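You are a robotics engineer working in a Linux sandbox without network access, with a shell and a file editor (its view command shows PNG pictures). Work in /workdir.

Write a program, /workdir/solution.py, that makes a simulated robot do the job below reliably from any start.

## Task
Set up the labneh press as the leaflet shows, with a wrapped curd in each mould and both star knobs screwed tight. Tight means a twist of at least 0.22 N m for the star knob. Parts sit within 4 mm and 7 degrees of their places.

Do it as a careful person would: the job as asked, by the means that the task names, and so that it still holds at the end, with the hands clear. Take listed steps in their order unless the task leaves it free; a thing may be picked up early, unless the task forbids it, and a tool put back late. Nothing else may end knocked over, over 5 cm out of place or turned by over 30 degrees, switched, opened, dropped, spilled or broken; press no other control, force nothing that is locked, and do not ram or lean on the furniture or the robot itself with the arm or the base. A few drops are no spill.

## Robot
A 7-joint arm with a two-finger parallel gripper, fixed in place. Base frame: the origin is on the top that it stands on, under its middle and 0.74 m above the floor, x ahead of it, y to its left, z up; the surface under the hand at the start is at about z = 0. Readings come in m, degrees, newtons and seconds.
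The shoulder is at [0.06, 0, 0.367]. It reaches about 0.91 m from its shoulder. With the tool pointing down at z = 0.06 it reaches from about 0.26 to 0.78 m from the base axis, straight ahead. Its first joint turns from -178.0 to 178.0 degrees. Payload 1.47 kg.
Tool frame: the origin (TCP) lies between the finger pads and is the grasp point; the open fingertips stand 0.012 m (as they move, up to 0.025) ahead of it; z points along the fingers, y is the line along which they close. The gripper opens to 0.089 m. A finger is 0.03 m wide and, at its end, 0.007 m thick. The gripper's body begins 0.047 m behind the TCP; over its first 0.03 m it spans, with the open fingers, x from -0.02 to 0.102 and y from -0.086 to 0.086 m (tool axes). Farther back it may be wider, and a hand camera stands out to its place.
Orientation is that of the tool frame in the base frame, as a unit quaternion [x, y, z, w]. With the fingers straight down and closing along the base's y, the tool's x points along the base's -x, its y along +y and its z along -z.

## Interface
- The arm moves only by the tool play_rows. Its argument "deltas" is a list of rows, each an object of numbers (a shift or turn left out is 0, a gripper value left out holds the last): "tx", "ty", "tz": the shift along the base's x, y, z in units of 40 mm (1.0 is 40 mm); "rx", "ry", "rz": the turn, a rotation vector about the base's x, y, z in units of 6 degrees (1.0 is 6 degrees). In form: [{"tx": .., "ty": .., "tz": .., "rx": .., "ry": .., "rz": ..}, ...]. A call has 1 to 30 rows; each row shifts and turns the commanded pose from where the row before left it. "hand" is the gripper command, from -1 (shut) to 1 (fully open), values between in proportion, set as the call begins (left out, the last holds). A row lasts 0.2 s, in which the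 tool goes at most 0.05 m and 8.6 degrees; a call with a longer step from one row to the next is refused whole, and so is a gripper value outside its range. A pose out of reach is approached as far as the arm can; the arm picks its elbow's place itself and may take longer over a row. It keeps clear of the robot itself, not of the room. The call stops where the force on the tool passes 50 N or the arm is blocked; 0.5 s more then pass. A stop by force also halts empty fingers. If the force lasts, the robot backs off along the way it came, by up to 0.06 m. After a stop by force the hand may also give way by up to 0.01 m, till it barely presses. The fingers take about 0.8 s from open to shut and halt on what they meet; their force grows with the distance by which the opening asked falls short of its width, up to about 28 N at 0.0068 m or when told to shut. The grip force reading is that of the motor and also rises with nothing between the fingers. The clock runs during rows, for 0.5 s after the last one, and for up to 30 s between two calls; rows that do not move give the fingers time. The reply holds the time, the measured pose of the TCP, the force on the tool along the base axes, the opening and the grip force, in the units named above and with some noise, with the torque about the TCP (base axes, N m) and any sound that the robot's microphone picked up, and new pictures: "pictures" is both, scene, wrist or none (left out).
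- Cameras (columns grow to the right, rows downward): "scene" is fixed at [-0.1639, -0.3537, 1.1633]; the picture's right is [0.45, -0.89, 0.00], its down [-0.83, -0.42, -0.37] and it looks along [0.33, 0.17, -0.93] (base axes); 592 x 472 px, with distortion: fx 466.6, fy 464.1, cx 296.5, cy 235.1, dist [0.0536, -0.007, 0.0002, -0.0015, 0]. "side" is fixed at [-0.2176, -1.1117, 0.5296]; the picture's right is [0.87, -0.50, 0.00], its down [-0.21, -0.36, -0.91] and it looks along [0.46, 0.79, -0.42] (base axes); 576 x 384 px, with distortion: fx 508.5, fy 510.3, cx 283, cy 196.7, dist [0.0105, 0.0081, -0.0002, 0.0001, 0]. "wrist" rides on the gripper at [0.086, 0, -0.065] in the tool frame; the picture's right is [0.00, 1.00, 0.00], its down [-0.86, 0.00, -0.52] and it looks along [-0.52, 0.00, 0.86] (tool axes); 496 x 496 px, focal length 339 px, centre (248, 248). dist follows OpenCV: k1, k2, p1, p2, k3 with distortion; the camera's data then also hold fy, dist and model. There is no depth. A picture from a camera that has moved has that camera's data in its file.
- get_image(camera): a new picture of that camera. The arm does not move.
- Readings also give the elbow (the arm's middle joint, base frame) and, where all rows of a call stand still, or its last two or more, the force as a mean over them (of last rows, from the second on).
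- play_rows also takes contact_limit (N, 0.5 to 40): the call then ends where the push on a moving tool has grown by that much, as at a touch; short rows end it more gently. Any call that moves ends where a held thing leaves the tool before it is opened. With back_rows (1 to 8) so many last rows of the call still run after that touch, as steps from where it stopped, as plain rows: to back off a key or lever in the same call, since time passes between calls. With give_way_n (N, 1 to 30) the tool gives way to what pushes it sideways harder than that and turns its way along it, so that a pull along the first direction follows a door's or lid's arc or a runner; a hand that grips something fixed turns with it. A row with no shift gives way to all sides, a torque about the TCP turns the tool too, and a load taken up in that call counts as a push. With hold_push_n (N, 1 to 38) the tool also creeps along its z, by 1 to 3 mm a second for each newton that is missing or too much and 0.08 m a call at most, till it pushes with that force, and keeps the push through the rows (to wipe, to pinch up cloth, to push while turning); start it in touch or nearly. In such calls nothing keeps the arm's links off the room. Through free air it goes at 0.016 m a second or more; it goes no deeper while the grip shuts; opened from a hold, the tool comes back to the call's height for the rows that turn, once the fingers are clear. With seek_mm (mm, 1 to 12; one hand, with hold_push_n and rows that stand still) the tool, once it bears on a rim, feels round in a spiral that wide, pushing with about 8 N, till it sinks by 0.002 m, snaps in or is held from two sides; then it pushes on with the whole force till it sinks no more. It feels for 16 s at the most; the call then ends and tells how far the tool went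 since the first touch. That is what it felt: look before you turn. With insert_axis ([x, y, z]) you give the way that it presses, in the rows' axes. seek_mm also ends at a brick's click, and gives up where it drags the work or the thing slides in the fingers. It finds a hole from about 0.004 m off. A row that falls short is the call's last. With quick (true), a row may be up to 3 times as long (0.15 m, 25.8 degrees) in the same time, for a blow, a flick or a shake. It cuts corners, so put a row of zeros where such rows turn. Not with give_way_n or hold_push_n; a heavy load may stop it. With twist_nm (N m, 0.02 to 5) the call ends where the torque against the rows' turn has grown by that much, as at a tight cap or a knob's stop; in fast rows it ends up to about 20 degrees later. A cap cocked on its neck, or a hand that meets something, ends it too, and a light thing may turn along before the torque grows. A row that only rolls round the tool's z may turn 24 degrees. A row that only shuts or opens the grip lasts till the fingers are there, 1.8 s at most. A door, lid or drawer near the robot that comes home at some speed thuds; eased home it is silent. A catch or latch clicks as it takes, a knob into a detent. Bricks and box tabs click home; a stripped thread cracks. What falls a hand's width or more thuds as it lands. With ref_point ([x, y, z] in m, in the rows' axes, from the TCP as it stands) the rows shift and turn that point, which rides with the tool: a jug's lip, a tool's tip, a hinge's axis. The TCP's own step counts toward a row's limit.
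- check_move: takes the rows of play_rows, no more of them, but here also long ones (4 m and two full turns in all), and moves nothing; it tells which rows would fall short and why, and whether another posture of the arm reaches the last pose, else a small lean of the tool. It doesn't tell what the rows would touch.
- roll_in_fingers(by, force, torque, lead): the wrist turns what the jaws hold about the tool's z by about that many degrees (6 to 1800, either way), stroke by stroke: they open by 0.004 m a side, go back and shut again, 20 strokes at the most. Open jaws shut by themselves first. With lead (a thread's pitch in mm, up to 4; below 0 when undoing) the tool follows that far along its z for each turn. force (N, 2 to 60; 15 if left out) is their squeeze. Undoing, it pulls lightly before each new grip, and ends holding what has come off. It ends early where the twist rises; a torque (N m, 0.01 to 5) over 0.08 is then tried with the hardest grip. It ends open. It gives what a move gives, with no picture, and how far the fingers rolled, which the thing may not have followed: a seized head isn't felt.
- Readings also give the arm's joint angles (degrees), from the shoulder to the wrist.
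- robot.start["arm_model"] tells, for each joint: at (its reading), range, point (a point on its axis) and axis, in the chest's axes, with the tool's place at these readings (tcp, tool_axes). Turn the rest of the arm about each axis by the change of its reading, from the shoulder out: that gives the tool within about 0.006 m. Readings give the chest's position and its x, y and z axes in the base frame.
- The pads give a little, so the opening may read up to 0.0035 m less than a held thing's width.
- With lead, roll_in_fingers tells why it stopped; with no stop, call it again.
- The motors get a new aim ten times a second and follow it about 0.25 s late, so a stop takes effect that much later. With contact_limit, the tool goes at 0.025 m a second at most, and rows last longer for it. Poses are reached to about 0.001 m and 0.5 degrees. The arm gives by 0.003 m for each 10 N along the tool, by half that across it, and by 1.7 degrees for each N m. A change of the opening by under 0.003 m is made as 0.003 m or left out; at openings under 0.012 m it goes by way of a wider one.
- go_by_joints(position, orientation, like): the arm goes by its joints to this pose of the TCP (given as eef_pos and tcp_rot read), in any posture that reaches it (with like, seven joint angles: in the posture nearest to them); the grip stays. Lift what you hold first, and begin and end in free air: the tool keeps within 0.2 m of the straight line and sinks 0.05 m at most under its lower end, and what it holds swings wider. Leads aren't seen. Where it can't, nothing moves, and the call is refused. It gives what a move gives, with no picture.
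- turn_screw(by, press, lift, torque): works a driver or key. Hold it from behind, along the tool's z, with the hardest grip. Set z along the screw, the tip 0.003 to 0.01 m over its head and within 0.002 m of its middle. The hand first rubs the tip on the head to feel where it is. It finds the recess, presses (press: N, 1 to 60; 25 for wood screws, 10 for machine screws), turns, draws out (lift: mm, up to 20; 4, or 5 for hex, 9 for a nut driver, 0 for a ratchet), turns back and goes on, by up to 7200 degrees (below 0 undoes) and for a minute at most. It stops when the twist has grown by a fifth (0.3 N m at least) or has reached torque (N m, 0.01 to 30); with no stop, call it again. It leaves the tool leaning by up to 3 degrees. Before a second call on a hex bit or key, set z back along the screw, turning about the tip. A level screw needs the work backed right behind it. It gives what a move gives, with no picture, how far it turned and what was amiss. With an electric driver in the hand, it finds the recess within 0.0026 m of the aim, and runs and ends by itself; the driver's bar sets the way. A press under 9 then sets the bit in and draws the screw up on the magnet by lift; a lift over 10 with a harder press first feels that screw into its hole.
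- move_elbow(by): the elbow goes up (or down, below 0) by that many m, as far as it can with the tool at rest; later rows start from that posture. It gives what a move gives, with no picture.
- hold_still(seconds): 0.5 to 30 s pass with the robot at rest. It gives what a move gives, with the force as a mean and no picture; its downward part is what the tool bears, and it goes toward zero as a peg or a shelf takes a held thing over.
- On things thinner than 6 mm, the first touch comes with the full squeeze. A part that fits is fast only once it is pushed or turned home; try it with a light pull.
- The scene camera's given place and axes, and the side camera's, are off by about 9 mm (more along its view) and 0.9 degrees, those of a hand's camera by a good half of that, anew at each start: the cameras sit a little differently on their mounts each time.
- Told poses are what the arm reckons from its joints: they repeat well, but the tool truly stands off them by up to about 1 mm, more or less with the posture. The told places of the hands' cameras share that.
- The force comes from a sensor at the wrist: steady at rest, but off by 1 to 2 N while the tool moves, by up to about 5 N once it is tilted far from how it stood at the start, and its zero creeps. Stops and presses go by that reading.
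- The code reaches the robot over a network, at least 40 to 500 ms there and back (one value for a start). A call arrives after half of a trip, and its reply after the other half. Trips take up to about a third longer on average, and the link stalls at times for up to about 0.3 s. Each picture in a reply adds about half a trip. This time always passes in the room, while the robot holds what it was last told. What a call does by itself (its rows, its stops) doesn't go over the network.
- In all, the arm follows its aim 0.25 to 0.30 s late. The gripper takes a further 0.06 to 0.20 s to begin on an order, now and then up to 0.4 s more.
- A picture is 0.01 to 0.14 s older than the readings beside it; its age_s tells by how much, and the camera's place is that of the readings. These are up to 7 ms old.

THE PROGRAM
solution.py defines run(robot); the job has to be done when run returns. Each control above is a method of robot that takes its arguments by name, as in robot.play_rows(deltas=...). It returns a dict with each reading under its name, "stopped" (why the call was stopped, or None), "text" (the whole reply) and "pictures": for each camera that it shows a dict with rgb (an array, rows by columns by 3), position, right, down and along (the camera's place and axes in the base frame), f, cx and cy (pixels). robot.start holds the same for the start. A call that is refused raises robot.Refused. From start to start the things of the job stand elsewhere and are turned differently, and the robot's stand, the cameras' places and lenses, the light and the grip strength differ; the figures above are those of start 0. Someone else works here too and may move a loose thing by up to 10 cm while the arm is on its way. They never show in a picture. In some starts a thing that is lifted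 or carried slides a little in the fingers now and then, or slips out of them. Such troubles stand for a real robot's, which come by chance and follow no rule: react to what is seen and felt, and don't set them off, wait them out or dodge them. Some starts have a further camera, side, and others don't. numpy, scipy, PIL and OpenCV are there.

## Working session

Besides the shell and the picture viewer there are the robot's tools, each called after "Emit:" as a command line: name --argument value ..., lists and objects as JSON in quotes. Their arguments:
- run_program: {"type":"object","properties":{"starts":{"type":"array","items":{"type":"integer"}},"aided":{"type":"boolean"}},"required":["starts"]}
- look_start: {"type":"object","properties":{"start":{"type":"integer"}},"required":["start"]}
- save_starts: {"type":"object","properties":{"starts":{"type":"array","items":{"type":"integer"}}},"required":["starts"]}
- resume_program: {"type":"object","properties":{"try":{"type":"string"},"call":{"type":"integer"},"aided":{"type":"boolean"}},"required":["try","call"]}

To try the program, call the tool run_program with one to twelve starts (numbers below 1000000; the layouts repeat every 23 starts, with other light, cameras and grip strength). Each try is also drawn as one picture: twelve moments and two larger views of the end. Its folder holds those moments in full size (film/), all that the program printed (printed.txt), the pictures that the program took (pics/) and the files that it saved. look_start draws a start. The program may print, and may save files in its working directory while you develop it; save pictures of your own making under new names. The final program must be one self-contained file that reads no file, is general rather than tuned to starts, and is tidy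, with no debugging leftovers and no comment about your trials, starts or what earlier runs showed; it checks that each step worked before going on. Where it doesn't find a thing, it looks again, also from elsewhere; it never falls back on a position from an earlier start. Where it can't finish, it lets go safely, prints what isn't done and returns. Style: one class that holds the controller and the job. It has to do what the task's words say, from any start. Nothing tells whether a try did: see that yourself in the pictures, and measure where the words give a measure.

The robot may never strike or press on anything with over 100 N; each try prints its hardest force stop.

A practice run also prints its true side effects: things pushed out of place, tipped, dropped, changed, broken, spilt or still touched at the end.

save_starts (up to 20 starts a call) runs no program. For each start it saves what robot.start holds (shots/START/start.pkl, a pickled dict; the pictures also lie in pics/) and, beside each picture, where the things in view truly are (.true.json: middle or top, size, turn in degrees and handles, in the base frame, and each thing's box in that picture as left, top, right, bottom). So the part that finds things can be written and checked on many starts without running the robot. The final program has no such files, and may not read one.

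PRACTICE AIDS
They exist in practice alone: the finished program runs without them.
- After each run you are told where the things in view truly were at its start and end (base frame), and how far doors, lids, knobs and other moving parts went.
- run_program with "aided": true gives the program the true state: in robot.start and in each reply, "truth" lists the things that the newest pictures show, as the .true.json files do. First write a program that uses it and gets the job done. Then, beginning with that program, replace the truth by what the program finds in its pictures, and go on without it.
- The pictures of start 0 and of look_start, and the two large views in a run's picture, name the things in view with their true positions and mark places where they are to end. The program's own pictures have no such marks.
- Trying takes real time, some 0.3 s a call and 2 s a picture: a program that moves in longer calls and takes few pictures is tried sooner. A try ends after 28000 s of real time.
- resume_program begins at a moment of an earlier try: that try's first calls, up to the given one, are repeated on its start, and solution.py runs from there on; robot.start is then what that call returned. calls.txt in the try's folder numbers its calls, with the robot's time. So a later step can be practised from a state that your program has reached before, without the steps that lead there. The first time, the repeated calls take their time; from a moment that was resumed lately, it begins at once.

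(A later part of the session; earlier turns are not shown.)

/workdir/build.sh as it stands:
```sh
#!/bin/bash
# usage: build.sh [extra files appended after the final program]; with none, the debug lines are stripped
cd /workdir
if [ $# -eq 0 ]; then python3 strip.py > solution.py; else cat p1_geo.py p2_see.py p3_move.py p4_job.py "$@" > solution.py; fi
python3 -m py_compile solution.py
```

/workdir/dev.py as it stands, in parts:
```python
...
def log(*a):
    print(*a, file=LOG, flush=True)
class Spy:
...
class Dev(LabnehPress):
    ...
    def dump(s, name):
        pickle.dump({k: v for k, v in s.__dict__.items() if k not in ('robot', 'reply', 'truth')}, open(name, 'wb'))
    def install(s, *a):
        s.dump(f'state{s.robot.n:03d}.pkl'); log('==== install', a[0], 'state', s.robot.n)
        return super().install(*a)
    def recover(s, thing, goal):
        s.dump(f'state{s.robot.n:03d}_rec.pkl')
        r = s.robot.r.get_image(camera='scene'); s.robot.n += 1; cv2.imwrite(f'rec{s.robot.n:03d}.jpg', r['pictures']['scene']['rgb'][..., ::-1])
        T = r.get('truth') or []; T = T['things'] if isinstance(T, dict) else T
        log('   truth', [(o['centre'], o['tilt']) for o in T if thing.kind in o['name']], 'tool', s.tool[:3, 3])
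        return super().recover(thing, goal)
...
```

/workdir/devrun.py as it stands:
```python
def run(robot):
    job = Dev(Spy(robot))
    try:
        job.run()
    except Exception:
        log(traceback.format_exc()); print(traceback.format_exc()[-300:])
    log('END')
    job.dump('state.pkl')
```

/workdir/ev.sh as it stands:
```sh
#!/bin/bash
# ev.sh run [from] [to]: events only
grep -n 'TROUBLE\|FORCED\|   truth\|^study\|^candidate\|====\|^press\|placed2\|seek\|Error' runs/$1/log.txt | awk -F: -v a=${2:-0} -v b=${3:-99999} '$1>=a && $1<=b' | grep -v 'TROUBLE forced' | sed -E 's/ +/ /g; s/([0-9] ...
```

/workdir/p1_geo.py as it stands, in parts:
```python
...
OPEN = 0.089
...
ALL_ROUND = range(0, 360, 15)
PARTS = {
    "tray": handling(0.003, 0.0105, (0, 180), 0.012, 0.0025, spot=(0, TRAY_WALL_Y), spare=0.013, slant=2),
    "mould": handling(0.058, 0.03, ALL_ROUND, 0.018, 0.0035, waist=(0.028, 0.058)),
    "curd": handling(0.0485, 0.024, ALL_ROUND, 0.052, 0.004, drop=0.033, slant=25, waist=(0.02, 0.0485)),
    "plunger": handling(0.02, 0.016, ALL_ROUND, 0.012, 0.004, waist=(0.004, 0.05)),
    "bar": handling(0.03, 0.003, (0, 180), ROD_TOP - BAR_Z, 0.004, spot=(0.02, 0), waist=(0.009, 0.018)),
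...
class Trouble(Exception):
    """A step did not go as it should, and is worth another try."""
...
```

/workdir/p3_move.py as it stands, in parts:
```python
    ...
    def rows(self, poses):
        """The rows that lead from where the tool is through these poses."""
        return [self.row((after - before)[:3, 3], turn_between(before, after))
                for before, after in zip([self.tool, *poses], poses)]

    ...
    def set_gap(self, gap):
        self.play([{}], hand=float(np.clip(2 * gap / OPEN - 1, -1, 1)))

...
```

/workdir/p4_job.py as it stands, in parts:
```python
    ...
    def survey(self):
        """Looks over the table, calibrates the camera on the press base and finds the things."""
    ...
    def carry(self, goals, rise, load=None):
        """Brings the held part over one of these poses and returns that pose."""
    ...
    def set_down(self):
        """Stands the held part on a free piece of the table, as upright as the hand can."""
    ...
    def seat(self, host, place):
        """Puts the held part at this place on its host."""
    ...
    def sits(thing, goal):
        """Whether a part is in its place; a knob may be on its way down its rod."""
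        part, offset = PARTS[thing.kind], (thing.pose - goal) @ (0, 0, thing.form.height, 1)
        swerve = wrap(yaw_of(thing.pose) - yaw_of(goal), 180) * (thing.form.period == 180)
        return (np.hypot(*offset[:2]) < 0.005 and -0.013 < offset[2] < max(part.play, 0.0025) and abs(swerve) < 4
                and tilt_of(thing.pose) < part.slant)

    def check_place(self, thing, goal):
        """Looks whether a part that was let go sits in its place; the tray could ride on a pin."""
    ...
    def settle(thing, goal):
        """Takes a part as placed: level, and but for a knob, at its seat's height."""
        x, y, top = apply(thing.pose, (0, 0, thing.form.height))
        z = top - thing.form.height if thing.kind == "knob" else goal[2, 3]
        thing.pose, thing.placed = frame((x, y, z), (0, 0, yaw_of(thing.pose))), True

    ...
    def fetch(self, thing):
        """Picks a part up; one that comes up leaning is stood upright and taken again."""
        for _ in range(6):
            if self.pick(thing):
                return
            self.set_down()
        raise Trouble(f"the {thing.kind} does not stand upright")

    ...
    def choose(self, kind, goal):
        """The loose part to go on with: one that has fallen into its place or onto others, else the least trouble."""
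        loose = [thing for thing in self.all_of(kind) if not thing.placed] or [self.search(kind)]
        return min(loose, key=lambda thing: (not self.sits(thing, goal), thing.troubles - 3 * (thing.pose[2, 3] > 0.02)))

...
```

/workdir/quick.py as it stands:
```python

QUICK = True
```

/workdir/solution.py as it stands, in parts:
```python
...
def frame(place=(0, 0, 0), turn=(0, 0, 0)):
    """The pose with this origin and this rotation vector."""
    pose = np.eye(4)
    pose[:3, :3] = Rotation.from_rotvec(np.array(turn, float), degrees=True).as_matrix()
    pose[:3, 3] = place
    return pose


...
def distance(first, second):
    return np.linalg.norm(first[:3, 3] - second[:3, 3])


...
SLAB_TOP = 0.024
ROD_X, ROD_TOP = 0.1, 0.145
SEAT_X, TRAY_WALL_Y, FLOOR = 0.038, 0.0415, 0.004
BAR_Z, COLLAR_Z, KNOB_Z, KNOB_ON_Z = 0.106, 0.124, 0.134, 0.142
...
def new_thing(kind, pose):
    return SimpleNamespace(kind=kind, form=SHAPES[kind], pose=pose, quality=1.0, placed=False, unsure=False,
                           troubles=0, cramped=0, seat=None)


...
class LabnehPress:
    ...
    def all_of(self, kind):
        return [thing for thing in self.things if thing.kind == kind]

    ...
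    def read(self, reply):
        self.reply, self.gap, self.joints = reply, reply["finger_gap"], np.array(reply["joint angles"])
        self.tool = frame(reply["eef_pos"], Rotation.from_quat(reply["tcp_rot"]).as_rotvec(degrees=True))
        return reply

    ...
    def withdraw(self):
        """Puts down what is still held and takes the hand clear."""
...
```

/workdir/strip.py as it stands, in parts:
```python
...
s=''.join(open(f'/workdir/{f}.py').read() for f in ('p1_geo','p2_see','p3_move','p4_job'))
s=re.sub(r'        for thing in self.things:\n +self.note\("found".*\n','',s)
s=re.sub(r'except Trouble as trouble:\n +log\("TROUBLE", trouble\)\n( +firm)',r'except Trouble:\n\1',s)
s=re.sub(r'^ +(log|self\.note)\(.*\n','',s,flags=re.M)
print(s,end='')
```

```bash
cd /workdir; ./ev.sh 028_start65 | tail -22; ls runs/028_start65/*state* ; tail -5 runs/028_start65/calls.txt; sed -n 644,648p runs/028_start65/calls.txt | cut -c1-200
```

```text
1018: truth [([0.24 -0.495 0.011] 180) ([0.291 -0.204 0.011] 180)] tool [ 0.342 -0.168 0.180]
1021:candidate knob [ 0.239 -0.495 0.022] yaw -5.4 tilt 176.8 q 1.00 err [ 0.1 -0.3 0.9] T 180
1047:study knob [ 0.239 -0.495 0.022] yaw -54.0 tilt 177.3 q 0.63 err [-0.2 -0.2 0.7] T 180
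1079:study knob [ 0.145 -0.340 0.022] yaw 160.2 tilt 177.4 q 0.62 err [ 0.1 -0.2 0.7] T 180
1080:TROUBLE the knob is out of reach
1081: truth [([0.24 -0.495 0.011] 180) ([0.145 -0.34 0.011] 180)] tool [ 0.207 -0.338 0.189]
1084:candidate knob [ 0.145 -0.340 0.022] yaw 160.2 tilt 177.4 q 1.00 err [ 0.1 -0.2 0.7] T 180
1097:study knob [ 0.144 -0.341 0.023] yaw 45.0 tilt 175.9 q 0.62 err [-0. -0.4 1.1] T 180
1098:TROUBLE the knob is out of reach
1099: truth [([0.24 -0.495 0.011] 180) ([0.145 -0.34 0.011] 180)] tool [ 0.206 -0.339 0.182]
1102:candidate knob [ 0.239 -0.495 0.022] yaw -54.0 tilt 177.3 q 1.00 err [-0.2 -0.2 0.7] T 180
1112:study knob [ 0.240 -0.495 0.022] yaw -37.9 tilt 177.5 q 0.66 err [ 0.2 -0.2 0.7] T 180
1151:study knob [ 0.170 -0.394 0.022] yaw 46.9 tilt 178.9 q 0.60 err [-0.2 -0.8 0.3] T 180
1152:TROUBLE the knob is out of reach
1153: truth [([0.24 -0.495 0.011] 180) ([0.171 -0.394 0.011] 180)] tool [ 0.219 -0.386 0.191]
1156:candidate knob [ 0.170 -0.394 0.022] yaw 46.9 tilt 178.9 q 1.00 err [-0.2 -0.8 0.3] T 180
1168:study knob [ 0.170 -0.395 0.022] yaw 26.0 tilt 178.3 q 0.63 err [-0.2 -0.8 0.5] T 180
1169:TROUBLE the knob is out of reach
1170: truth [([0.24 -0.495 0.011] 180) ([0.171 -0.394 0.011] 180)] tool [ 0.232 -0.391 0.181]
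1173:candidate knob [ 0.240 -0.495 0.022] yaw -37.9 tilt 177.5 q 1.00 err [ 0.2 -0.2 0.7] T 180
1187:study knob [ 0.239 -0.495 0.023 ] yaw -20.8 tilt 176.2 q 0.65 err [-0.4 -0.2 1. ] T 180
1188:TROUBLE the knob is out of reach
runs/028_start65/state.pkl
runs/028_start65/state053.pkl
runs/028_start65/state065_rec.pkl
runs/028_start65/state171.pkl
runs/028_start65/state183_rec.pkl
runs/028_start65/state232.pkl
runs/028_start65/state249.pkl
runs/028_start65/state273.pkl
runs/028_start65/state288_rec.pkl
runs/028_start65/state341.pkl
runs/028_start65/state358.pkl
runs/028_start65/state378_rec.pkl
runs/028_start65/state420.pkl
runs/028_start65/state440_rec.pkl
runs/028_start65/state481.pkl
runs/028_start65/state493_rec.pkl
runs/028_start65/state535.pkl
runs/028_start65/state547_rec.pkl
runs/028_start65/state611.pkl
runs/028_start65/state623_rec.pkl
runs/028_start65/state646_rec.pkl
runs/028_start65/state687_rec.pkl
runs/028_start65/state728_rec.pkl
runs/028_start65/state752_rec.pkl
runs/028_start65/state806_rec.pkl
runs/028_start65/state823_rec.pkl
runs/028_start65/state871_rec.pkl
runs/028_start65/state887_rec.pkl
897 2080.0 s check_move
898 2085.7 s play_rows
899 2086.8 s play_rows
900 2102.1 s play_rows
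901 2104.1 s play_rows
644 1364.0 s check_move
645 1369.6 s play_rows
646 1370.7 s play_rows
647 1385.0 s get_image
648 1387.5 s play_rows
```

```bash
cd /workdir && ./ev.sh 028_start63 | tail -16; ls runs/028_start63/*state*
```

```text
639:==== install bar
660:FORCED DROP bar 6 27
663: truth [([0.37 0.05 0.015] 90)] tool [0.384 0.039 0.123]
677:candidate bar [ 0.365 0.049 -0. ] yaw 42.6 tilt 0.0 q 0.23 err [-4.2 -0.6 -6. ] T 90
692:study bar [0.374 0.045 0. ] yaw 42.7 tilt 0.0 q 0.27 err [ 4. -4.3 -6. ] T 90
720:candidate bar [0.371 0.048 0. ] yaw 44.8 tilt 0.0 q 0.16 err [ 1.6 -1.7 -6. ] T 90
730:study bar [0.372 0.048 0.007 ] yaw 42.6 tilt 27.3 q 0.30 err [-0.6 1.4 -0. ] T 90
748:candidate bar [ 0.171 -0.178 0.074] yaw 52.4 tilt 9.0 q 0.05 err [-197. -227.5 68.3] T 90
758:study bar [ 0.176 -0.191 0.072] yaw 56.7 tilt 24.2 q 0.02 err [-190.6 -239.3 65.6] T 90
768:candidate bar [ 0.247 -0.203 0.065] yaw 51.4 tilt 30.1 q 0.00 err [-127.1 -253.3 58.6] T 90
781:candidate bar [ 0.352 -0.506 0.044] yaw 51.9 tilt 11.3 q 0.00 err [ -19.4 -556.3 38.4] T 90
791:candidate bar [ 0.225 -0.488 0.013] yaw 52.0 tilt 14.4 q 0.00 err [-143.3 -540.6 6.9] T 90
813:candidate bar [0.368 0.048 0. ] yaw 42.6 tilt 0.0 q 0.19 err [-1.1 -1.5 -6. ] T 90
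824:study bar [0.374 0.045 0. ] yaw 42.7 tilt 0.0 q 0.26 err [ 4. -4.2 -6. ] T 90
852:candidate bar [ 0.369 0.049 -0. ] yaw 42.4 tilt 0.0 q 0.25 err [-0.2 -0.6 -6. ] T 90
862:study bar [0.374 0.045 0. ] yaw 42.7 tilt 0.0 q 0.27 err [ 4.3 -4.2 -6. ] T 90
runs/028_start63/state.pkl
runs/028_start63/state057.pkl
runs/028_start63/state078_rec.pkl
runs/028_start63/state107_rec.pkl
runs/028_start63/state187.pkl
runs/028_start63/state207_rec.pkl
runs/028_start63/state253.pkl
runs/028_start63/state265_rec.pkl
runs/028_start63/state318.pkl
runs/028_start63/state339.pkl
runs/028_start63/state354_rec.pkl
runs/028_start63/state429.pkl
runs/028_start63/state457.pkl
runs/028_start63/state483.pkl
runs/028_start63/state503_rec.pkl
```

```bash
cd /workdir && cat > mkstate.py <<'EOF'
import sys,base64,zlib
open('/workdir/state.py','w').write("import base64,zlib\nSTATES=[pickle.loads(zlib.decompress(base64.b64decode(s))) for s in %r]\n"%[base64.b64encode(zlib.compress(open(f,'rb').read())).decode() for f in sys.argv[1:]])
EOF
cat > res.py <<'EOF'
def resume(robot):
    j = Dev.__new__(Dev)
    j.__dict__.update(min(STATES, key=lambda s: np.linalg.norm(s['tool'][:3, 3] - robot.start['eef_pos'])))
    j.__dict__.pop('rng', None); j.armed = False
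    j.robot = Spy(robot); j.read(robot.start)
    for t in j.things:
        fresh = new_thing(t.kind, t.pose)
        t.form = fresh.form
        for k, v in vars(fresh).items(): t.__dict__.setdefault(k, v)
    return j
def steps(j):
    placed = lambda k: [t for t in j.all_of(k) if t.placed]
    yield 'tray', lambda: (j.base, (0, 0, SLAB_TOP))
    for x in (-SEAT_X, SEAT_X): yield 'mould', lambda x=x: (placed('tray')[0], (x, 0, FLOOR))
    ms = lambda i: min(placed('mould'), key=lambda m: distance(m.pose, placed('tray')[0].pose @ frame(((-SEAT_X, SEAT_X)[i], 0, 0))))
    for i in (0, 1): yield 'curd', lambda i=i: (ms(i), (0, 0, FLOOR))
    for i in (0, 1): yield 'plunger', lambda i=i: (ms(i), (0, 0, FLOOR + .04))
    yield 'bar', lambda: (j.base, (0, 0, BAR_Z))
    for x in (-ROD_X, ROD_X): yield 'collar', lambda x=x: (j.base, (x, 0, COLLAR_Z))
    for x in (-ROD_X, ROD_X): yield 'knob', lambda x=x: (j.base, (x, 0, KNOB_ON_Z))
def run(robot):
    j = resume(robot)
    try:
        done = sum(t.placed for t in j.things); todo = list(steps(j))[done:done + NSTEPS]
        for n, (kind, f) in enumerate(todo):
            host, place = f()
            if n == 0 and RECOVER:
                t = j.held or min((t for t in j.all_of(kind) if not t.placed), key=lambda t: distance(t.pose, j.tool))
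                j.recover(t, host.pose @ frame(place)).troubles = 1
            j.install(kind, host, place)
        j.withdraw()
    except Exception:
        log(traceback.format_exc()); print(traceback.format_exc()[-300:])
    log('END'); j.dump('state.pkl')
EOF
printf 'NSTEPS=1\nRECOVER=True\n' > opt.py
python3 mkstate.py runs/028_start65/state646_rec.pkl runs/028_start63/state503_rec.pkl && ./build.sh quick.py dev.py state.py opt.py res.py && ls -la solution.py
```

```text
-rw-r--r-- 1 agent agent 234339 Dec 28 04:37 solution.py
```

Emit:
resume_program --try "028_start65" --call 646 --aided true

```text
start 65: the program ran to its end; ended at 1588 s after 79 calls; force stops 0; side effects: none; picture: runs/029_start65/film.png
truly, at the start (base frame, m): press base middle [0.445, -0.13, 0.072], turned -12.0 degrees; whey tray middle [0.258, 0.036, 0.01], turned 6.0 degrees; press bar middle [0.294, 0.263, 0.009], turned -88.0 degrees; cheese mould middle [0.099, 0.348, 0.028], turned 17.0 degrees; wrapped curd middle [0.101, -0.412, 0.02], turned 157.0 degrees; wooden plunger middle [0.388, 0.277, 0.017], turned -83.0 degrees; thrust collar middle [0.231, -0.551, 0.005], turned -43.0 degrees; cheese mould middle [0.46, 0.047, 0.028], turned 177.0 degrees; wrapped curd middle [0.355, -0.437, 0.02], turned -162.0 degrees; wooden plunger middle [0.169, 0.229, 0.017], turned 73.0 degrees; thrust collar middle [0.103, -0.34, 0.005], turned -107.0 degrees; star knob middle [0.449, -0.363, 0.011], turned -4.0 degrees; star knob middle [0.184, -0.21, 0.011], turned 163.0 degrees; slate board middle [0.35, -0.315, 0.004], turned -90.0 degrees
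truly, at the end (base frame, m): press base middle [0.445, -0.13, 0.072], turned -12.0 degrees; whey tray middle [0.446, -0.13, 0.034], turned -12.0 degrees; press bar middle [0.371, 0.162, 0.009], turned -135.0 degrees; cheese mould middle [0.484, -0.137, 0.056], turned -131.0 degrees; wrapped curd middle [0.484, -0.135, 0.052], turned -129.0 degrees; wooden plunger middle [0.484, -0.137, 0.089], turned -140.0 degrees; thrust collar middle [0.307, -0.535, 0.005], turned -43.0 degrees; cheese mould middle [0.41, -0.123, 0.056], turned 127.0 degrees; wrapped curd middle [0.41, -0.123, 0.052], turned -120.0 degrees; wooden plunger middle [0.41, -0.123, 0.089], turned -52.0 degrees; thrust collar middle [0.543, -0.15, 0.032], turned -56.0 degrees; star knob middle [0.449, -0.363, 0.011], turned -4.0 degrees; star knob middle [0.543, -0.15, 0.151], turned -162.0 degrees; slate board middle [0.35, -0.315, 0.004], turned -90.0 degrees
```

```bash
cd /workdir && ./ev.sh 029_start65; ./ev.sh 028_start65 | sed -n 28,75p; ls runs/029_start65
```

```text
1: truth [([0.449 -0.363 0.011] 0) ([0.184 -0.21 0.011] 0)] tool [ 0.513 -0.351 0.200]
13:press base [ 0.445 -0.130 0. ] yaw 168.4 tilt 0.0 q 0.81 err [ 0.7 -0.1 0.5] T 0
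15:candidate knob [ 0.461 -0.387 0.022] yaw 132.5 tilt 177.4 q 1.00 err [ 12.6 -23.7 0.7] T 0
25:study knob [ 0.453 -0.384 0.014] yaw 126.9 tilt 74.1 q 0.13 err [ 2.4 -10.8 6.6] T 0
35:candidate knob [ 0.448 -0.363 -0. ] yaw -32.5 tilt 0.0 q 0.56 err [-0.1 -0.3 -0. ] T 0
45:study knob [ 0.448 -0.363 0. ] yaw -93.5 tilt 0.0 q 0.62 err [-0.1 -0.2 0. ] T 0
46:==== install knob
602:FORCED DROP bar 7 17
605: truth [([0.384 0.164 0.009] 0)] tool [0.434 0.124 0.161]
619:candidate bar [ 0.384 0.164 -0. ] yaw 54.2 tilt 0.0 q 0.72 err [ 0.3 0.6 -0. ] T 0
629:study bar [0.384 0.164 0. ] yaw 54.1 tilt 0.0 q 0.84 err [0.3 0.4 0. ] T 0
663:==== install collar
678:FORCED DROP collar 4 18
681: truth [([0.316 -0.503 0.005] 0) ([0.103 -0.34 0.005] 0)] tool [ 0.368 -0.465 0.126]
695:candidate collar [ 0.315 -0.503 0. ] yaw -0.0 tilt 0.0 q 0.82 err [-0.7 -0. 0. ] T 0
705:study collar [ 0.315 -0.503 0. ] yaw -0.6 tilt 0.0 q 0.93 err [-0.4 -0.1 0. ] T 0
739:==== install collar
754:FORCED DROP collar 1 16
757: truth [([0.33 -0.481 0.011] 90) ([0.543 -0.151 0.129] 0)] tool [ 0.345 -0.446 0.110]
771:candidate collar [ 0.330 -0.479 -0. ] yaw 0.0 tilt 0.0 q 0.26 err [ 0.2 1.5 -6. ] T 90
781:study collar [ 0.329 -0.486 0.011 ] yaw -11.5 tilt 88.9 q 0.91 err [-0.4 -0.5 0.1] T 90
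813:study collar [ 0.180 -0.477 0. ] yaw 6.3 tilt 0.0 q 0.93 err [ 0.1 -0.4 0. ] T 180
845:==== install knob
860:FORCED DROP knob 3 9
863: truth [([0.462 -0.386 0.011] 180) ([0.184 -0.21 0.011] 0)] tool [ 0.509 -0.261 0.147]
877:candidate knob [ 0.461 -0.387 -0. ] yaw -7.2 tilt 0.0 q 0.39 err [-0.1 -1.6 -0. ] T 180
887:study knob [ 0.461 -0.387 0.022] yaw 132.5 tilt 177.4 q 0.63 err [-0.4 -0.7 0.7] T 180
888:TROUBLE the knob is out of reach
889: truth [([0.462 -0.386 0.011] 180) ([0.184 -0.21 0.011] 0)] tool [ 0.514 -0.354 0.180]
892:candidate knob [ 0.461 -0.387 0.022] yaw 132.5 tilt 177.4 q 1.00 err [-0.4 -0.7 0.7] T 180
902:study knob [ 0.461 -0.387 0.023 ] yaw -177.8 tilt 176.1 q 0.65 err [-0.4 -0.8 1.1] T 180
935:study knob [ 0.247 -0.480 0.009] yaw -149.1 tilt 52.5 q 0.11 err [0. 9.9 4.9] T 180
941:TROUBLE the knob is not where it was
942: truth [([0.24 -0.495 0.011] 180) ([0.184 -0.21 0.011] 0)] tool [ 0.242 -0.510 0.085]
945:candidate knob [ 0.228 -0.460 0.025] yaw 20.1 tilt 116.1 q 1.00 err [-9. 25.2 9.4] T 180
955:study knob [ 0.229 -0.491 0.019 ] yaw 88.8 tilt 88.0 q 0.12 err [-1.9 9.9 8.4] T 180
965:candidate knob [ 0.239 -0.494 0. ] yaw 21.8 tilt 0.0 q 0.46 err [-0.2 0.2 0. ] T 180
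975:study knob [ 0.239 -0.495 0.022] yaw -5.4 tilt 176.8 q 0.68 err [ 0.1 -0.3 0.9] T 180
990:TROUBLE the knob has slipped from the fingers
991: truth [([0.24 -0.495 0.011] 180) ([0.291 -0.204 0.011] 180)] tool [ 0.292 -0.236 0.131]
1005:candidate knob [ 0.290 -0.205 -0. ] yaw -28.1 tilt 0.0 q 0.39 err [-0.1 -1. -0. ] T 180
1016:study knob [ 0.290 -0.206 0.023 ] yaw 179.1 tilt 176.3 q 0.63 err [ 0.1 -1.6 1. ] T 180
1017:TROUBLE the knob is out of reach
1018: truth [([0.24 -0.495 0.011] 180) ([0.291 -0.204 0.011] 180)] tool [ 0.342 -0.168 0.180]
1021:candidate knob [ 0.239 -0.495 0.022] yaw -5.4 tilt 176.8 q 1.00 err [ 0.1 -0.3 0.9] T 180
1047:study knob [ 0.239 -0.495 0.022] yaw -54.0 tilt 177.3 q 0.63 err [-0.2 -0.2 0.7] T 180
1079:study knob [ 0.145 -0.340 0.022] yaw 160.2 tilt 177.4 q 0.62 err [ 0.1 -0.2 0.7] T 180
1080:TROUBLE the knob is out of reach
1081: truth [([0.24 -0.495 0.011] 180) ([0.145 -0.34 0.011] 180)] tool [ 0.207 -0.338 0.189]
1084:candidate knob [ 0.145 -0.340 0.022] yaw 160.2 tilt 177.4 q 1.00 err [ 0.1 -0.2 0.7] T 180
1097:study knob [ 0.144 -0.341 0.023] yaw 45.0 tilt 175.9 q 0.62 err [-0. -0.4 1.1] T 180
1098:TROUBLE the knob is out of reach
1099: truth [([0.24 -0.495 0.011] 180) ([0.145 -0.34 0.011] 180)] tool [ 0.206 -0.339 0.182]
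1102:candidate knob [ 0.239 -0.495 0.022] yaw -54.0 tilt 177.3 q 1.00 err [-0.2 -0.2 0.7] T 180
1112:study knob [ 0.240 -0.495 0.022] yaw -37.9 tilt 177.5 q 0.66 err [ 0.2 -0.2 0.7] T 180
calls.txt
film
film.png
log.txt
o143_press_base.jpg
o146_study_knob.jpg
o152_study_knob.jpg
o153_hover_knob.jpg
o154_held_knob.jpg
o155_held_knob.jpg
o155_host_base.jpg
o156_placed_knob.jpg
o158_knob_knob.jpg
o160_knob_knob.jpg
pics
printed.txt
rec001.jpg
solution.py
state.pkl
state000_rec.pkl
state040.pkl
v141.pkl
v142.pkl
v143.pkl
v144.pkl
v145.pkl
v146.pkl
v147.pkl
v148.pkl
v149.pkl
v150.pkl
v151.pkl
v152.pkl
v153.pkl
v154.pkl
v155.pkl
v156.pkl
v157.pkl
v158.pkl
v159.pkl
v160.pkl
```

View /workdir/runs/029_start65/film.png

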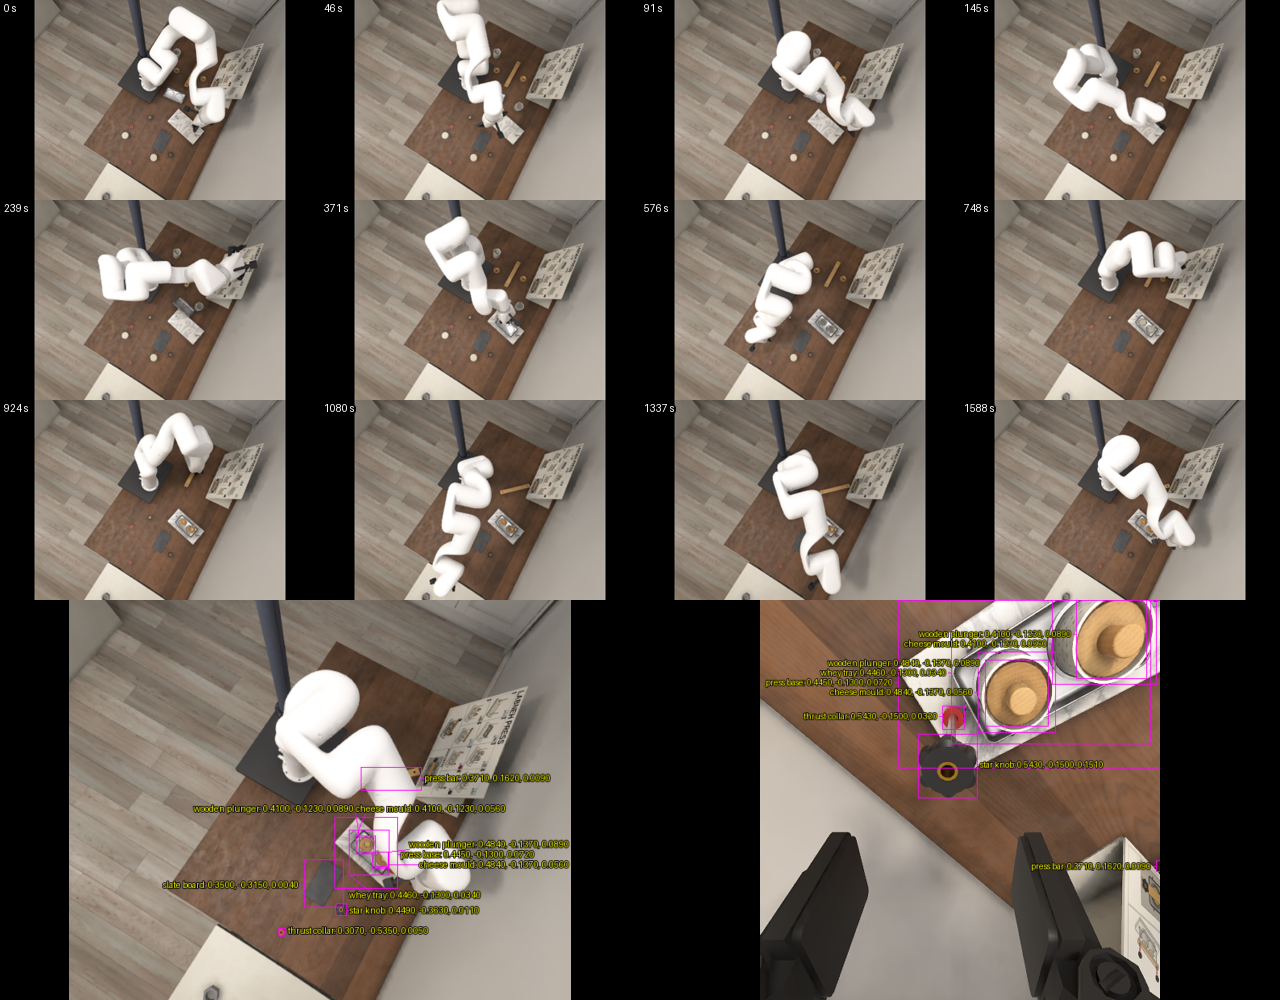

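```bash
cd /workdir
cat > stress.py <<'EOF'

class Dev(Dev):
    """Practice only: drops parts over and over on the way to the press."""
    armed = False
    def follow(s, poses, **o):
        if s.armed and s.held and not o and len(poses) > 4:
            lo, hi = s.armed; s.armed = False
            k = int(np.clip(s.rng.uniform(lo, hi) * len(poses), 1, len(poses) - 1))
            super().follow(poses[:k])
            log('FORCED DROP', s.held.kind, k, len(poses))
            s.read(s.robot.play_rows(deltas=s.rows(poses[k:k + 2]), hand=float(min(1, 2 * (s.gap + .012) / OPEN - 1))))
            raise Trouble('forced drop')
        return super().follow(poses, **o)
    def juggle(s, kind, host, place, drops, where, seat):
        goal = host.pose @ frame(place); thing = None; fails = 0
        log('==== juggle', kind)
        while fails < 6:
            try:
                if thing: s.recover(thing, goal).troubles = fails + 1
                thing = s.choose(kind, goal)
                if s.sits(thing, goal): s.settle(thing, goal); log('==== fell into place'); return thing
                s.fetch(thing); log('==== held straight after', fails, 'fails t', s.reply['clock']); fails = 0
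                if not drops:
                    if not seat: s.set_down(); thing.troubles = 5; return thing
                    s.seat(host, place); s.check_place(thing, goal); s.settle(thing, goal); return thing
                drops -= 1; s.armed = where
                s.carry([goal @ frame(turn=(0, 0, y)) for y in ((0, 180) if thing.form.period == 180 else ALL_ROUND)], PARTS[kind].rise - PARTS[kind].drop)
                s.armed = False; s.set_gap(s.gap + .012); raise Trouble('forced drop')
            except Trouble as t:
                s.armed = False; log('TROUBLE', t); fails += 'forced' not in str(t)
        log('==== GAVE UP', kind)
    def assemble(s):
        s.survey(); s.rng = np.random.default_rng(int(abs(s.base.pose[:2, 3]).sum() * 1e7))
        PLAN(s)
EOF
cat > opt.py <<'EOF'
def PLAN(s):
    s.juggle('knob', s.base, (.1, 0, KNOB_ON_Z), 2, (.1, .6), False)
    s.juggle('knob', s.base, (-.1, 0, KNOB_ON_Z), 1, (.1, .6), False)
    s.juggle('bar', s.base, (0, 0, BAR_Z), 2, (.1, .5), False)
EOF
./build.sh quick.py dev.py opt.py stress.py devrun.py
```

```text
(no output)
```

Emit:
run_program --starts '[65,63,58,66]' --aided true

```text
start 65: the program ran to its end; ended at 1028 s after 445 calls; force stops 0; side effects: none; picture: runs/030_start65/film.png
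truly, at the start (base frame, m): press base middle [0.445, -0.13, 0.072], turned -12.0 degrees; whey tray middle [0.258, 0.036, 0.01], turned 6.0 degrees; press bar middle [0.294, 0.263, 0.009], turned -88.0 degrees; cheese mould middle [0.099, 0.348, 0.028], turned 17.0 degrees; wrapped curd middle [0.101, -0.412, 0.02], turned 157.0 degrees; wooden plunger middle [0.388, 0.277, 0.017], turned -83.0 degrees; thrust collar middle [0.231, -0.551, 0.005], turned -43.0 degrees; cheese mould middle [0.46, 0.047, 0.028], turned 177.0 degrees; wrapped curd middle [0.355, -0.437, 0.02], turned -162.0 degrees; wooden plunger middle [0.169, 0.229, 0.017], turned 73.0 degrees; thrust collar middle [0.103, -0.34, 0.005], turned -107.0 degrees; star knob middle [0.449, -0.363, 0.011], turned -4.0 degrees; star knob middle [0.184, -0.21, 0.011], turned 163.0 degrees; slate board middle [0.35, -0.315, 0.004], turned -90.0 degrees
truly, at the end (base frame, m): press base middle [0.445, -0.131, 0.072], turned -11.0 degrees; whey tray middle [0.258, 0.036, 0.01], turned 6.0 degrees; press bar middle [0.271, 0.398, 0.009], turned -120.0 degrees; cheese mould middle [0.099, 0.348, 0.028], turned 17.0 degrees; wrapped curd middle [0.101, -0.412, 0.02], turned 157.0 degrees; wooden plunger middle [0.375, 0.281, 0.017], turned -74.0 degrees; thrust collar middle [0.231, -0.551, 0.005], turned -43.0 degrees; cheese mould middle [0.46, 0.047, 0.028], turned 177.0 degrees; wrapped curd middle [0.355, -0.437, 0.02], turned -162.0 degrees; wooden plunger middle [0.169, 0.229, 0.017], turned 73.0 degrees; thrust collar middle [0.103, -0.34, 0.005], turned -107.0 degrees; star knob middle [0.026, -0.499, 0.011], turned 0.0 degrees; star knob middle [0.546, -0.453, 0.011], turned -140.0 degrees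; press leaflet middle [0.555, 0.36, 0.133], turned -85.0 degrees

start 63: the program ran to its end; ended at 1111 s after 464 calls; force stops 0; side effects: press knob1 on the floor; picture: runs/030_start63/film.png
truly, at the start (base frame, m): press base middle [0.123, -0.283, 0.072], turned 97.0 degrees; whey tray middle [0.203, 0.108, 0.01], turned -82.0 degrees; press bar middle [0.323, 0.183, 0.009], turned -87.0 degrees; cheese mould middle [0.137, 0.257, 0.028], turned -75.0 degrees; wrapped curd middle [0.454, -0.478, 0.02], turned -178.0 degrees; wooden plunger middle [0.37, 0.006, 0.017], turned -82.0 degrees; thrust collar middle [0.237, -0.502, 0.005], turned 72.0 degrees; cheese mould middle [0.456, -0.079, 0.028], turned 91.0 degrees; wrapped curd middle [0.407, -0.216, 0.02], turned 81.0 degrees; wooden plunger middle [0.394, 0.203, 0.017], turned -104.0 degrees; thrust collar middle [0.272, -0.234, 0.005], turned 123.0 degrees; star knob middle [0.28, -0.6, 0.011], turned -133.0 degrees; star knob middle [0.161, -0.574, 0.011], turned -164.0 degrees; slate board middle [0.35, -0.415, 0.004], turned -90.0 degrees
truly, at the end (base frame, m): press base middle [0.123, -0.283, 0.072], turned 97.0 degrees; whey tray middle [0.203, 0.108, 0.01], turned -82.0 degrees; press bar middle [0.323, 0.183, 0.009], turned -87.0 degrees; cheese mould middle [0.137, 0.257, 0.028], turned -75.0 degrees; wrapped curd middle [0.454, -0.478, 0.02], turned -178.0 degrees; wooden plunger middle [0.37, 0.006, 0.017], turned -82.0 degrees; thrust collar middle [0.237, -0.502, 0.005], turned 72.0 degrees; cheese mould middle [0.456, -0.079, 0.028], turned 91.0 degrees; wrapped curd middle [0.407, -0.216, 0.02], turned 81.0 degrees; wooden plunger middle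 [0.394, 0.203, 0.017], turned -104.0 degrees; thrust collar middle [0.272, -0.234, 0.005], turned 123.0 degrees; star knob middle [0.2, -0.469, 0.011], turned -141.0 degrees; star knob middle [-0.004, -1.802, -0.729], turned -143.0 degrees; press leaflet middle [0.579, 0.212, 0.133], turned -90.0 degrees
Stopped because a knob is not to be seen. Not done: tray, mould, curd, plunger, bar, collar, knob, tightening the knobs

start 58: the program ran to its end; ended at 4283 s after 1787 calls; force stops 0; side effects: none; picture: runs/030_start58/film.png
truly, at the start (base frame, m): press base middle [0.088, -0.424, 0.072], turned 114.0 degrees; whey tray middle [0.324, -0.296, 0.01], turned 160.0 degrees; press bar middle [0.203, -0.017, 0.009], turned -82.0 degrees; cheese mould middle [0.339, 0.346, 0.028], turned -126.0 degrees; wrapped curd middle [0.246, -0.436, 0.028], turned 16.0 degrees; wooden plunger middle [0.423, -0.065, 0.017], turned 94.0 degrees; thrust collar middle [0.308, -0.663, 0.005], turned -169.0 degrees; cheese mould middle [0.219, 0.166, 0.028], turned 85.0 degrees; wrapped curd middle [0.359, -0.547, 0.024], turned -85.0 degrees; wooden plunger middle [0.388, 0.127, 0.017], turned 153.0 degrees; thrust collar middle [0.508, -0.569, 0.005], turned 66.0 degrees; star knob middle [0.251, -0.682, 0.011], turned 180.0 degrees; star knob middle [0.415, -0.43, 0.011], turned -138.0 degrees; slate board middle [0.287, -0.501, 0.004], turned -79.0 degrees
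truly, at the end (base frame, m): press base middle [0.088, -0.424, 0.072], turned 114.0 degrees; whey tray middle [0.315, -0.313, 0.01], turned 155.0 degrees; press bar middle [0.332, -0.257, 0.009], turned 155.0 degrees; cheese mould middle [0.339, 0.346, 0.028], turned -126.0 degrees; wrapped curd middle [0.246, -0.436, 0.028], turned 16.0 degrees; wooden plunger middle [0.423, -0.065, 0.017], turned 94.0 degrees; thrust collar middle [0.308, -0.663, 0.005], turned -169.0 degrees; cheese mould middle [0.219, 0.166, 0.028], turned 85.0 degrees; wrapped curd middle [0.359, -0.547, 0.024], turned -85.0 degrees; wooden plunger middle [0.388, 0.127, 0.017], turned 153.0 degrees; thrust collar middle [0.508, -0.569, 0.005], turned 66.0 degrees; star knob middle [0.545, -0.258, 0.011], turned 120.0 degrees; star knob middle [0.477, -0.432, 0.011], turned 104.0 degrees; press leaflet middle [0.565, 0.198, 0.133], turned -89.0 degrees
Stopped because a bar is not to be seen. Not done: tray, mould, curd, plunger, bar, collar, knob, tightening the knobs

start 66: the program ran to its end; ended at 1536 s after 664 calls; force stops 0; side effects: press curd1 broken; picture: runs/030_start66/film.png
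truly, at the start (base frame, m): press base middle [0.143, -0.31, 0.072], turned 89.0 degrees; whey tray middle [0.185, -0.073, 0.01], turned -101.0 degrees; press bar middle [0.33, 0.06, 0.009], turned -88.0 degrees; cheese mould middle [0.393, 0.228, 0.028], turned 178.0 degrees; wrapped curd middle [0.24, -0.645, 0.02], turned -107.0 degrees; wooden plunger middle [0.17, 0.289, 0.017], turned 14.0 degrees; thrust collar middle [0.16, -0.654, 0.005], turned -137.0 degrees; cheese mould middle [0.418, -0.147, 0.028], turned -14.0 degrees; wrapped curd middle [0.291, -0.229, 0.02], turned -90.0 degrees; wooden plunger middle [0.241, 0.105, 0.017], turned -172.0 degrees; thrust collar middle [0.377, -0.332, 0.005], turned 44.0 degrees; star knob middle [0.373, -0.707, 0.011], turned 87.0 degrees; star knob middle [0.244, -0.497, 0.011], turned -159.0 degrees; slate board middle [0.35, -0.465, 0.004], turned -90.0 degrees
truly, at the end (base frame, m): press base middle [0.143, -0.31, 0.072], turned 89.0 degrees; whey tray middle [0.185, -0.073, 0.01], turned -101.0 degrees; press bar middle [0.474, -0.279, 0.009], turned 150.0 degrees; cheese mould middle [0.393, 0.228, 0.028], turned 178.0 degrees; wrapped curd middle [0.24, -0.645, 0.02], turned -107.0 degrees; wooden plunger middle [0.17, 0.289, 0.017], turned 14.0 degrees; thrust collar middle [0.16, -0.654, 0.005], turned -137.0 degrees; cheese mould middle [0.418, -0.147, 0.028], turned -14.0 degrees; wrapped curd middle [0.291, -0.23, 0.009], turned -91.0 degrees; wooden plunger middle [0.241, 0.105, 0.017], turned -172.0 degrees; thrust collar middle [0.377, -0.332, 0.005], turned 44.0 degrees; star knob middle [0.192, -0.533, 0.011], turned 135.0 degrees; star knob middle [0.078, -0.549, 0.011], turned -180.0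 degrees; slate board middle [0.35, -0.465, 0.004], turned -90.0 degrees
```

```bash
cd /workdir; ./ev.sh 030_start65 | cut -c1-130; echo; ./ev.sh 030_start63 | cut -c1-130 | head -50
```

```text
54:==== juggle knob
68:==== held straight after 0 fails t 133.8
70:FORCED DROP knob 2 8
73: truth [([0.449 -0.363 0.011] 0) ([0.239 -0.288 0.011] 180)] tool [ 0.259 -0.185 0.141]
87:press base [ 0.445 -0.129 0. ] yaw 168.6 tilt 0.0 q 0.89 err [0.6 0.1 0.5] T 0
103:candidate knob [ 0.239 -0.287 -0. ] yaw -0.8 tilt 0.0 q 0.35 err [-0. 0.6 -0. ] T 180
117:study knob [ 0.238 -0.288 0.022 ] yaw 90.0 tilt 180.0 q 0.62 err [-0.3 -0.1 0. ] T 180
132:TROUBLE the knob has slipped from the fingers
133: truth [([0.449 -0.363 0.011] 0) ([0.238 -0.288 0.011] 180)] tool [ 0.238 -0.289 0.066]
148:candidate knob [ 0.238 -0.287 -0. ] yaw -11.4 tilt 0.0 q 0.41 err [ 0.3 0.2 -0. ] T 180
161:study knob [ 0.237 -0.287 0.022 ] yaw -90.0 tilt 180.0 q 0.61 err [-0.6 0.1 0. ] T 180
184:TROUBLE the arm was stopped on its way: stopped in row 18: the arm was blocked (hand on something outside); the commanded pose
185: truth [([0.449 -0.363 0.011] 0) ([0.215 -0.315 0.07] 88)] tool [ 0.221 -0.297 0.072]
194:TROUBLE the arm was stopped on its way: stopped in row 3: the arm was blocked (hand on something outside); the commanded pose 
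195: truth [([0.449 -0.363 0.011] 0) ([0.215 -0.316 0.085] 84)] tool [ 0.220 -0.296 0.085]
204:TROUBLE the arm was stopped on its way: stopped in row 3: the arm was blocked (hand on something outside); the commanded pose 
205: truth [([0.449 -0.363 0.011] 0) ([0.215 -0.316 0.098] 81)] tool [ 0.221 -0.297 0.097]
214:TROUBLE the arm was stopped on its way: stopped in row 3: the arm was blocked (hand on something outside); the commanded pose 
215: truth [([0.449 -0.363 0.011] 0) ([0.214 -0.315 0.106] 79)] tool [ 0.220 -0.296 0.104]
224:TROUBLE the arm was stopped on its way: stopped in row 3: the arm was blocked (hand on something outside); the commanded pose 
225:==== GAVE UP knob
226:==== juggle knob
240:==== held straight after 0 fails t 435.7
243:FORCED DROP knob 5 11
246: truth [([0.403 -0.205 0.015] 41) ([0.546 -0.453 0.011] 180)] tool [ 0.386 -0.162 0.221]
278:press base [ 0.445 -0.130 0. ] yaw 168.8 tilt 0.0 q 0.90 err [0.8 0.2 0.5] T 0
289:candidate knob [ 0.402 -0.212 -0. ] yaw -31.1 tilt 0.0 q 0.28 err [ 0.1 -2.1 -4. ] T 54
299:study knob [ 0.404 -0.201 0.008] yaw -90.9 tilt 52.5 q 0.60 err [0.2 0.3 0.5] T 54
348:study knob [ 0.213 -0.422 0. ] yaw 105.0 tilt 0.0 q 0.63 err [-0.6 0.2 0. ] T 0
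364:==== held straight after 0 fails t 731.2
374:==== juggle bar
397:==== held straight after 0 fails t 788.1
399:TROUBLE the bar has slipped from the fingers
400: truth [([0.387 0.173 0.02] 5)] tool [0.402 0.179 0.154]
415:candidate bar [0.387 0.175 0. ] yaw 57.6 tilt 0.0 q 0.36 err [ 0.4 2. -11. ] T 5
425:study bar [0.387 0.173 0.010] yaw 57.9 tilt 5.0 q 0.94 err [ 0.7 0.8 -0.6] T 5
457:study bar [0.271 0.397 0. ] yaw 60.0 tilt 0.0 q 0.81 err [0.1 0.5 0. ] T 0
477:==== held straight after 1 fails t 930.4
479:FORCED DROP bar 9 28
482: truth [([0.35 0.336 0.009] 0)] tool [0.407 0.300 0.273]
497:candidate bar [0.350 0.336 0. ] yaw 48.8 tilt 0.0 q 0.77 err [0.6 0.5 0. ] T 0
507:study bar [0.350 0.336 0. ] yaw 48.8 tilt 0.0 q 0.92 err [0.9 0.1 0. ] T 0
522:==== held straight after 0 fails t 1007.1

58:==== juggle knob
72:==== held straight after 0 fails t 120.3
74:FORCED DROP knob 4 13
77: truth [([0.2 -0.469 0.011] 0) ([0.161 -0.574 0.011] 0)] tool [ 0.207 -0.451 0.171]
91:press base [ 0.122 -0.283 0. ] yaw 97.1 tilt 0.0 q 0.89 err [-0.6 -0.1 0.5] T 0
106:candidate knob [ 0.199 -0.469 -0. ] yaw 9.3 tilt 0.0 q 0.58 err [-0.8 -0.7 -0. ] T 0
116:study knob [ 0.199 -0.469 0. ] yaw -110.9 tilt 0.0 q 0.60 err [-0.4 -0.1 0. ] T 0
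130:==== held straight after 0 fails t 228.8
132:FORCED DROP knob 5 12
135: truth [([0.2 -0.469 0.011] 0) ([0.378 -0.41 0.02] 176)] tool [ 0.151 -0.401 0.193 ]
149:press base [ 0.122 -0.282 0. ] yaw 97.1 tilt 0.0 q 0.90 err [-0.6 0.3 0.5] T 0
160:candidate knob [ 0.389 -0.221 0. ] yaw 19.0 tilt 0.0 q 0.28 err [ 10.9 188.3 -8. ] T 180
175:study knob [ 0.391 -0.219 0.004] yaw 29.6 tilt 30.9 q 0.00 err [ 18.3 191.3 -5.1] T 180
216:candidate knob [ 0.130 -0.179 0.113] yaw 146.4 tilt 95.4 q 0.17 err [-78.6 295.3 101.4] T 0
226:study knob [ 0.110 -0.189 0.101] yaw 123.9 tilt 81.4 q 0.05 err [-90.9 290.3 92. ] T 0
236:candidate knob [ 0.378 -0.410 0.029] yaw -43.3 tilt 178.8 q 0.67 err [-0.2 -0. -0.4] T 180
251:study knob [ 0.378 -0.410 0.03 ] yaw -108.4 tilt 180.0 q 0.60 err [-0.2 -0.3 0. ] T 180
261:study knob [ 0.378 -0.410 0.031] yaw -174.4 tilt 176.0 q 0.61 err [-0.2 -0.2 1.1] T 180
289:TROUBLE the knob has slipped from the fingers
290: truth [([0.2 -0.469 0.011] 0) ([0.037 -1.078 -0.696] 175)] tool [ 0.036 -0.474 0.324]
308:press base [ 0.122 -0.282 0. ] yaw 97.1 tilt 0.0 q 0.88 err [-0.6 0.2 0.5] T 0
359:candidate knob [ 0.116 -0.170 0.105 ] yaw 132.5 tilt 62.4 q 0.16 err [-85.7 308.1 99.1] T 0
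369:study knob [ 0.099 -0.160 0.102] yaw -31.0 tilt 86.9 q 0.03 err [-96.2 297.9 92.5] T 0
379:candidate knob [ 0.213 -0.464 0.018] yaw -100.1 tilt 88.1 q 0.12 err [3.7 0.4 8. ] T 0
393:study knob [ 0.209 -0.469 0.006 ] yaw -173.4 tilt 43.1 q 0.10 err [ 1.9 -0.6 3. ] T 0
403:candidate knob [ 0.381 -0.479 0.023 ] yaw -48.4 tilt 153.5 q 0.16 err [178. -6.9 2.2] T 0
418:study knob [ 0.379 -0.466 0.016] yaw -51.6 tilt 81.0 q 0.12 err [180.2 -8.3 6.9] T 0
428:candidate knob [ 0.214 -0.469 0.016] yaw -177.2 tilt 82.6 q 0.08 err [ 3.3 -1. 6.5] T 0
438:study knob [ 0.201 -0.469 0.023 ] yaw -128.1 tilt 176.4 q 0.15 err [1. 0.2 1. ] T 0
```

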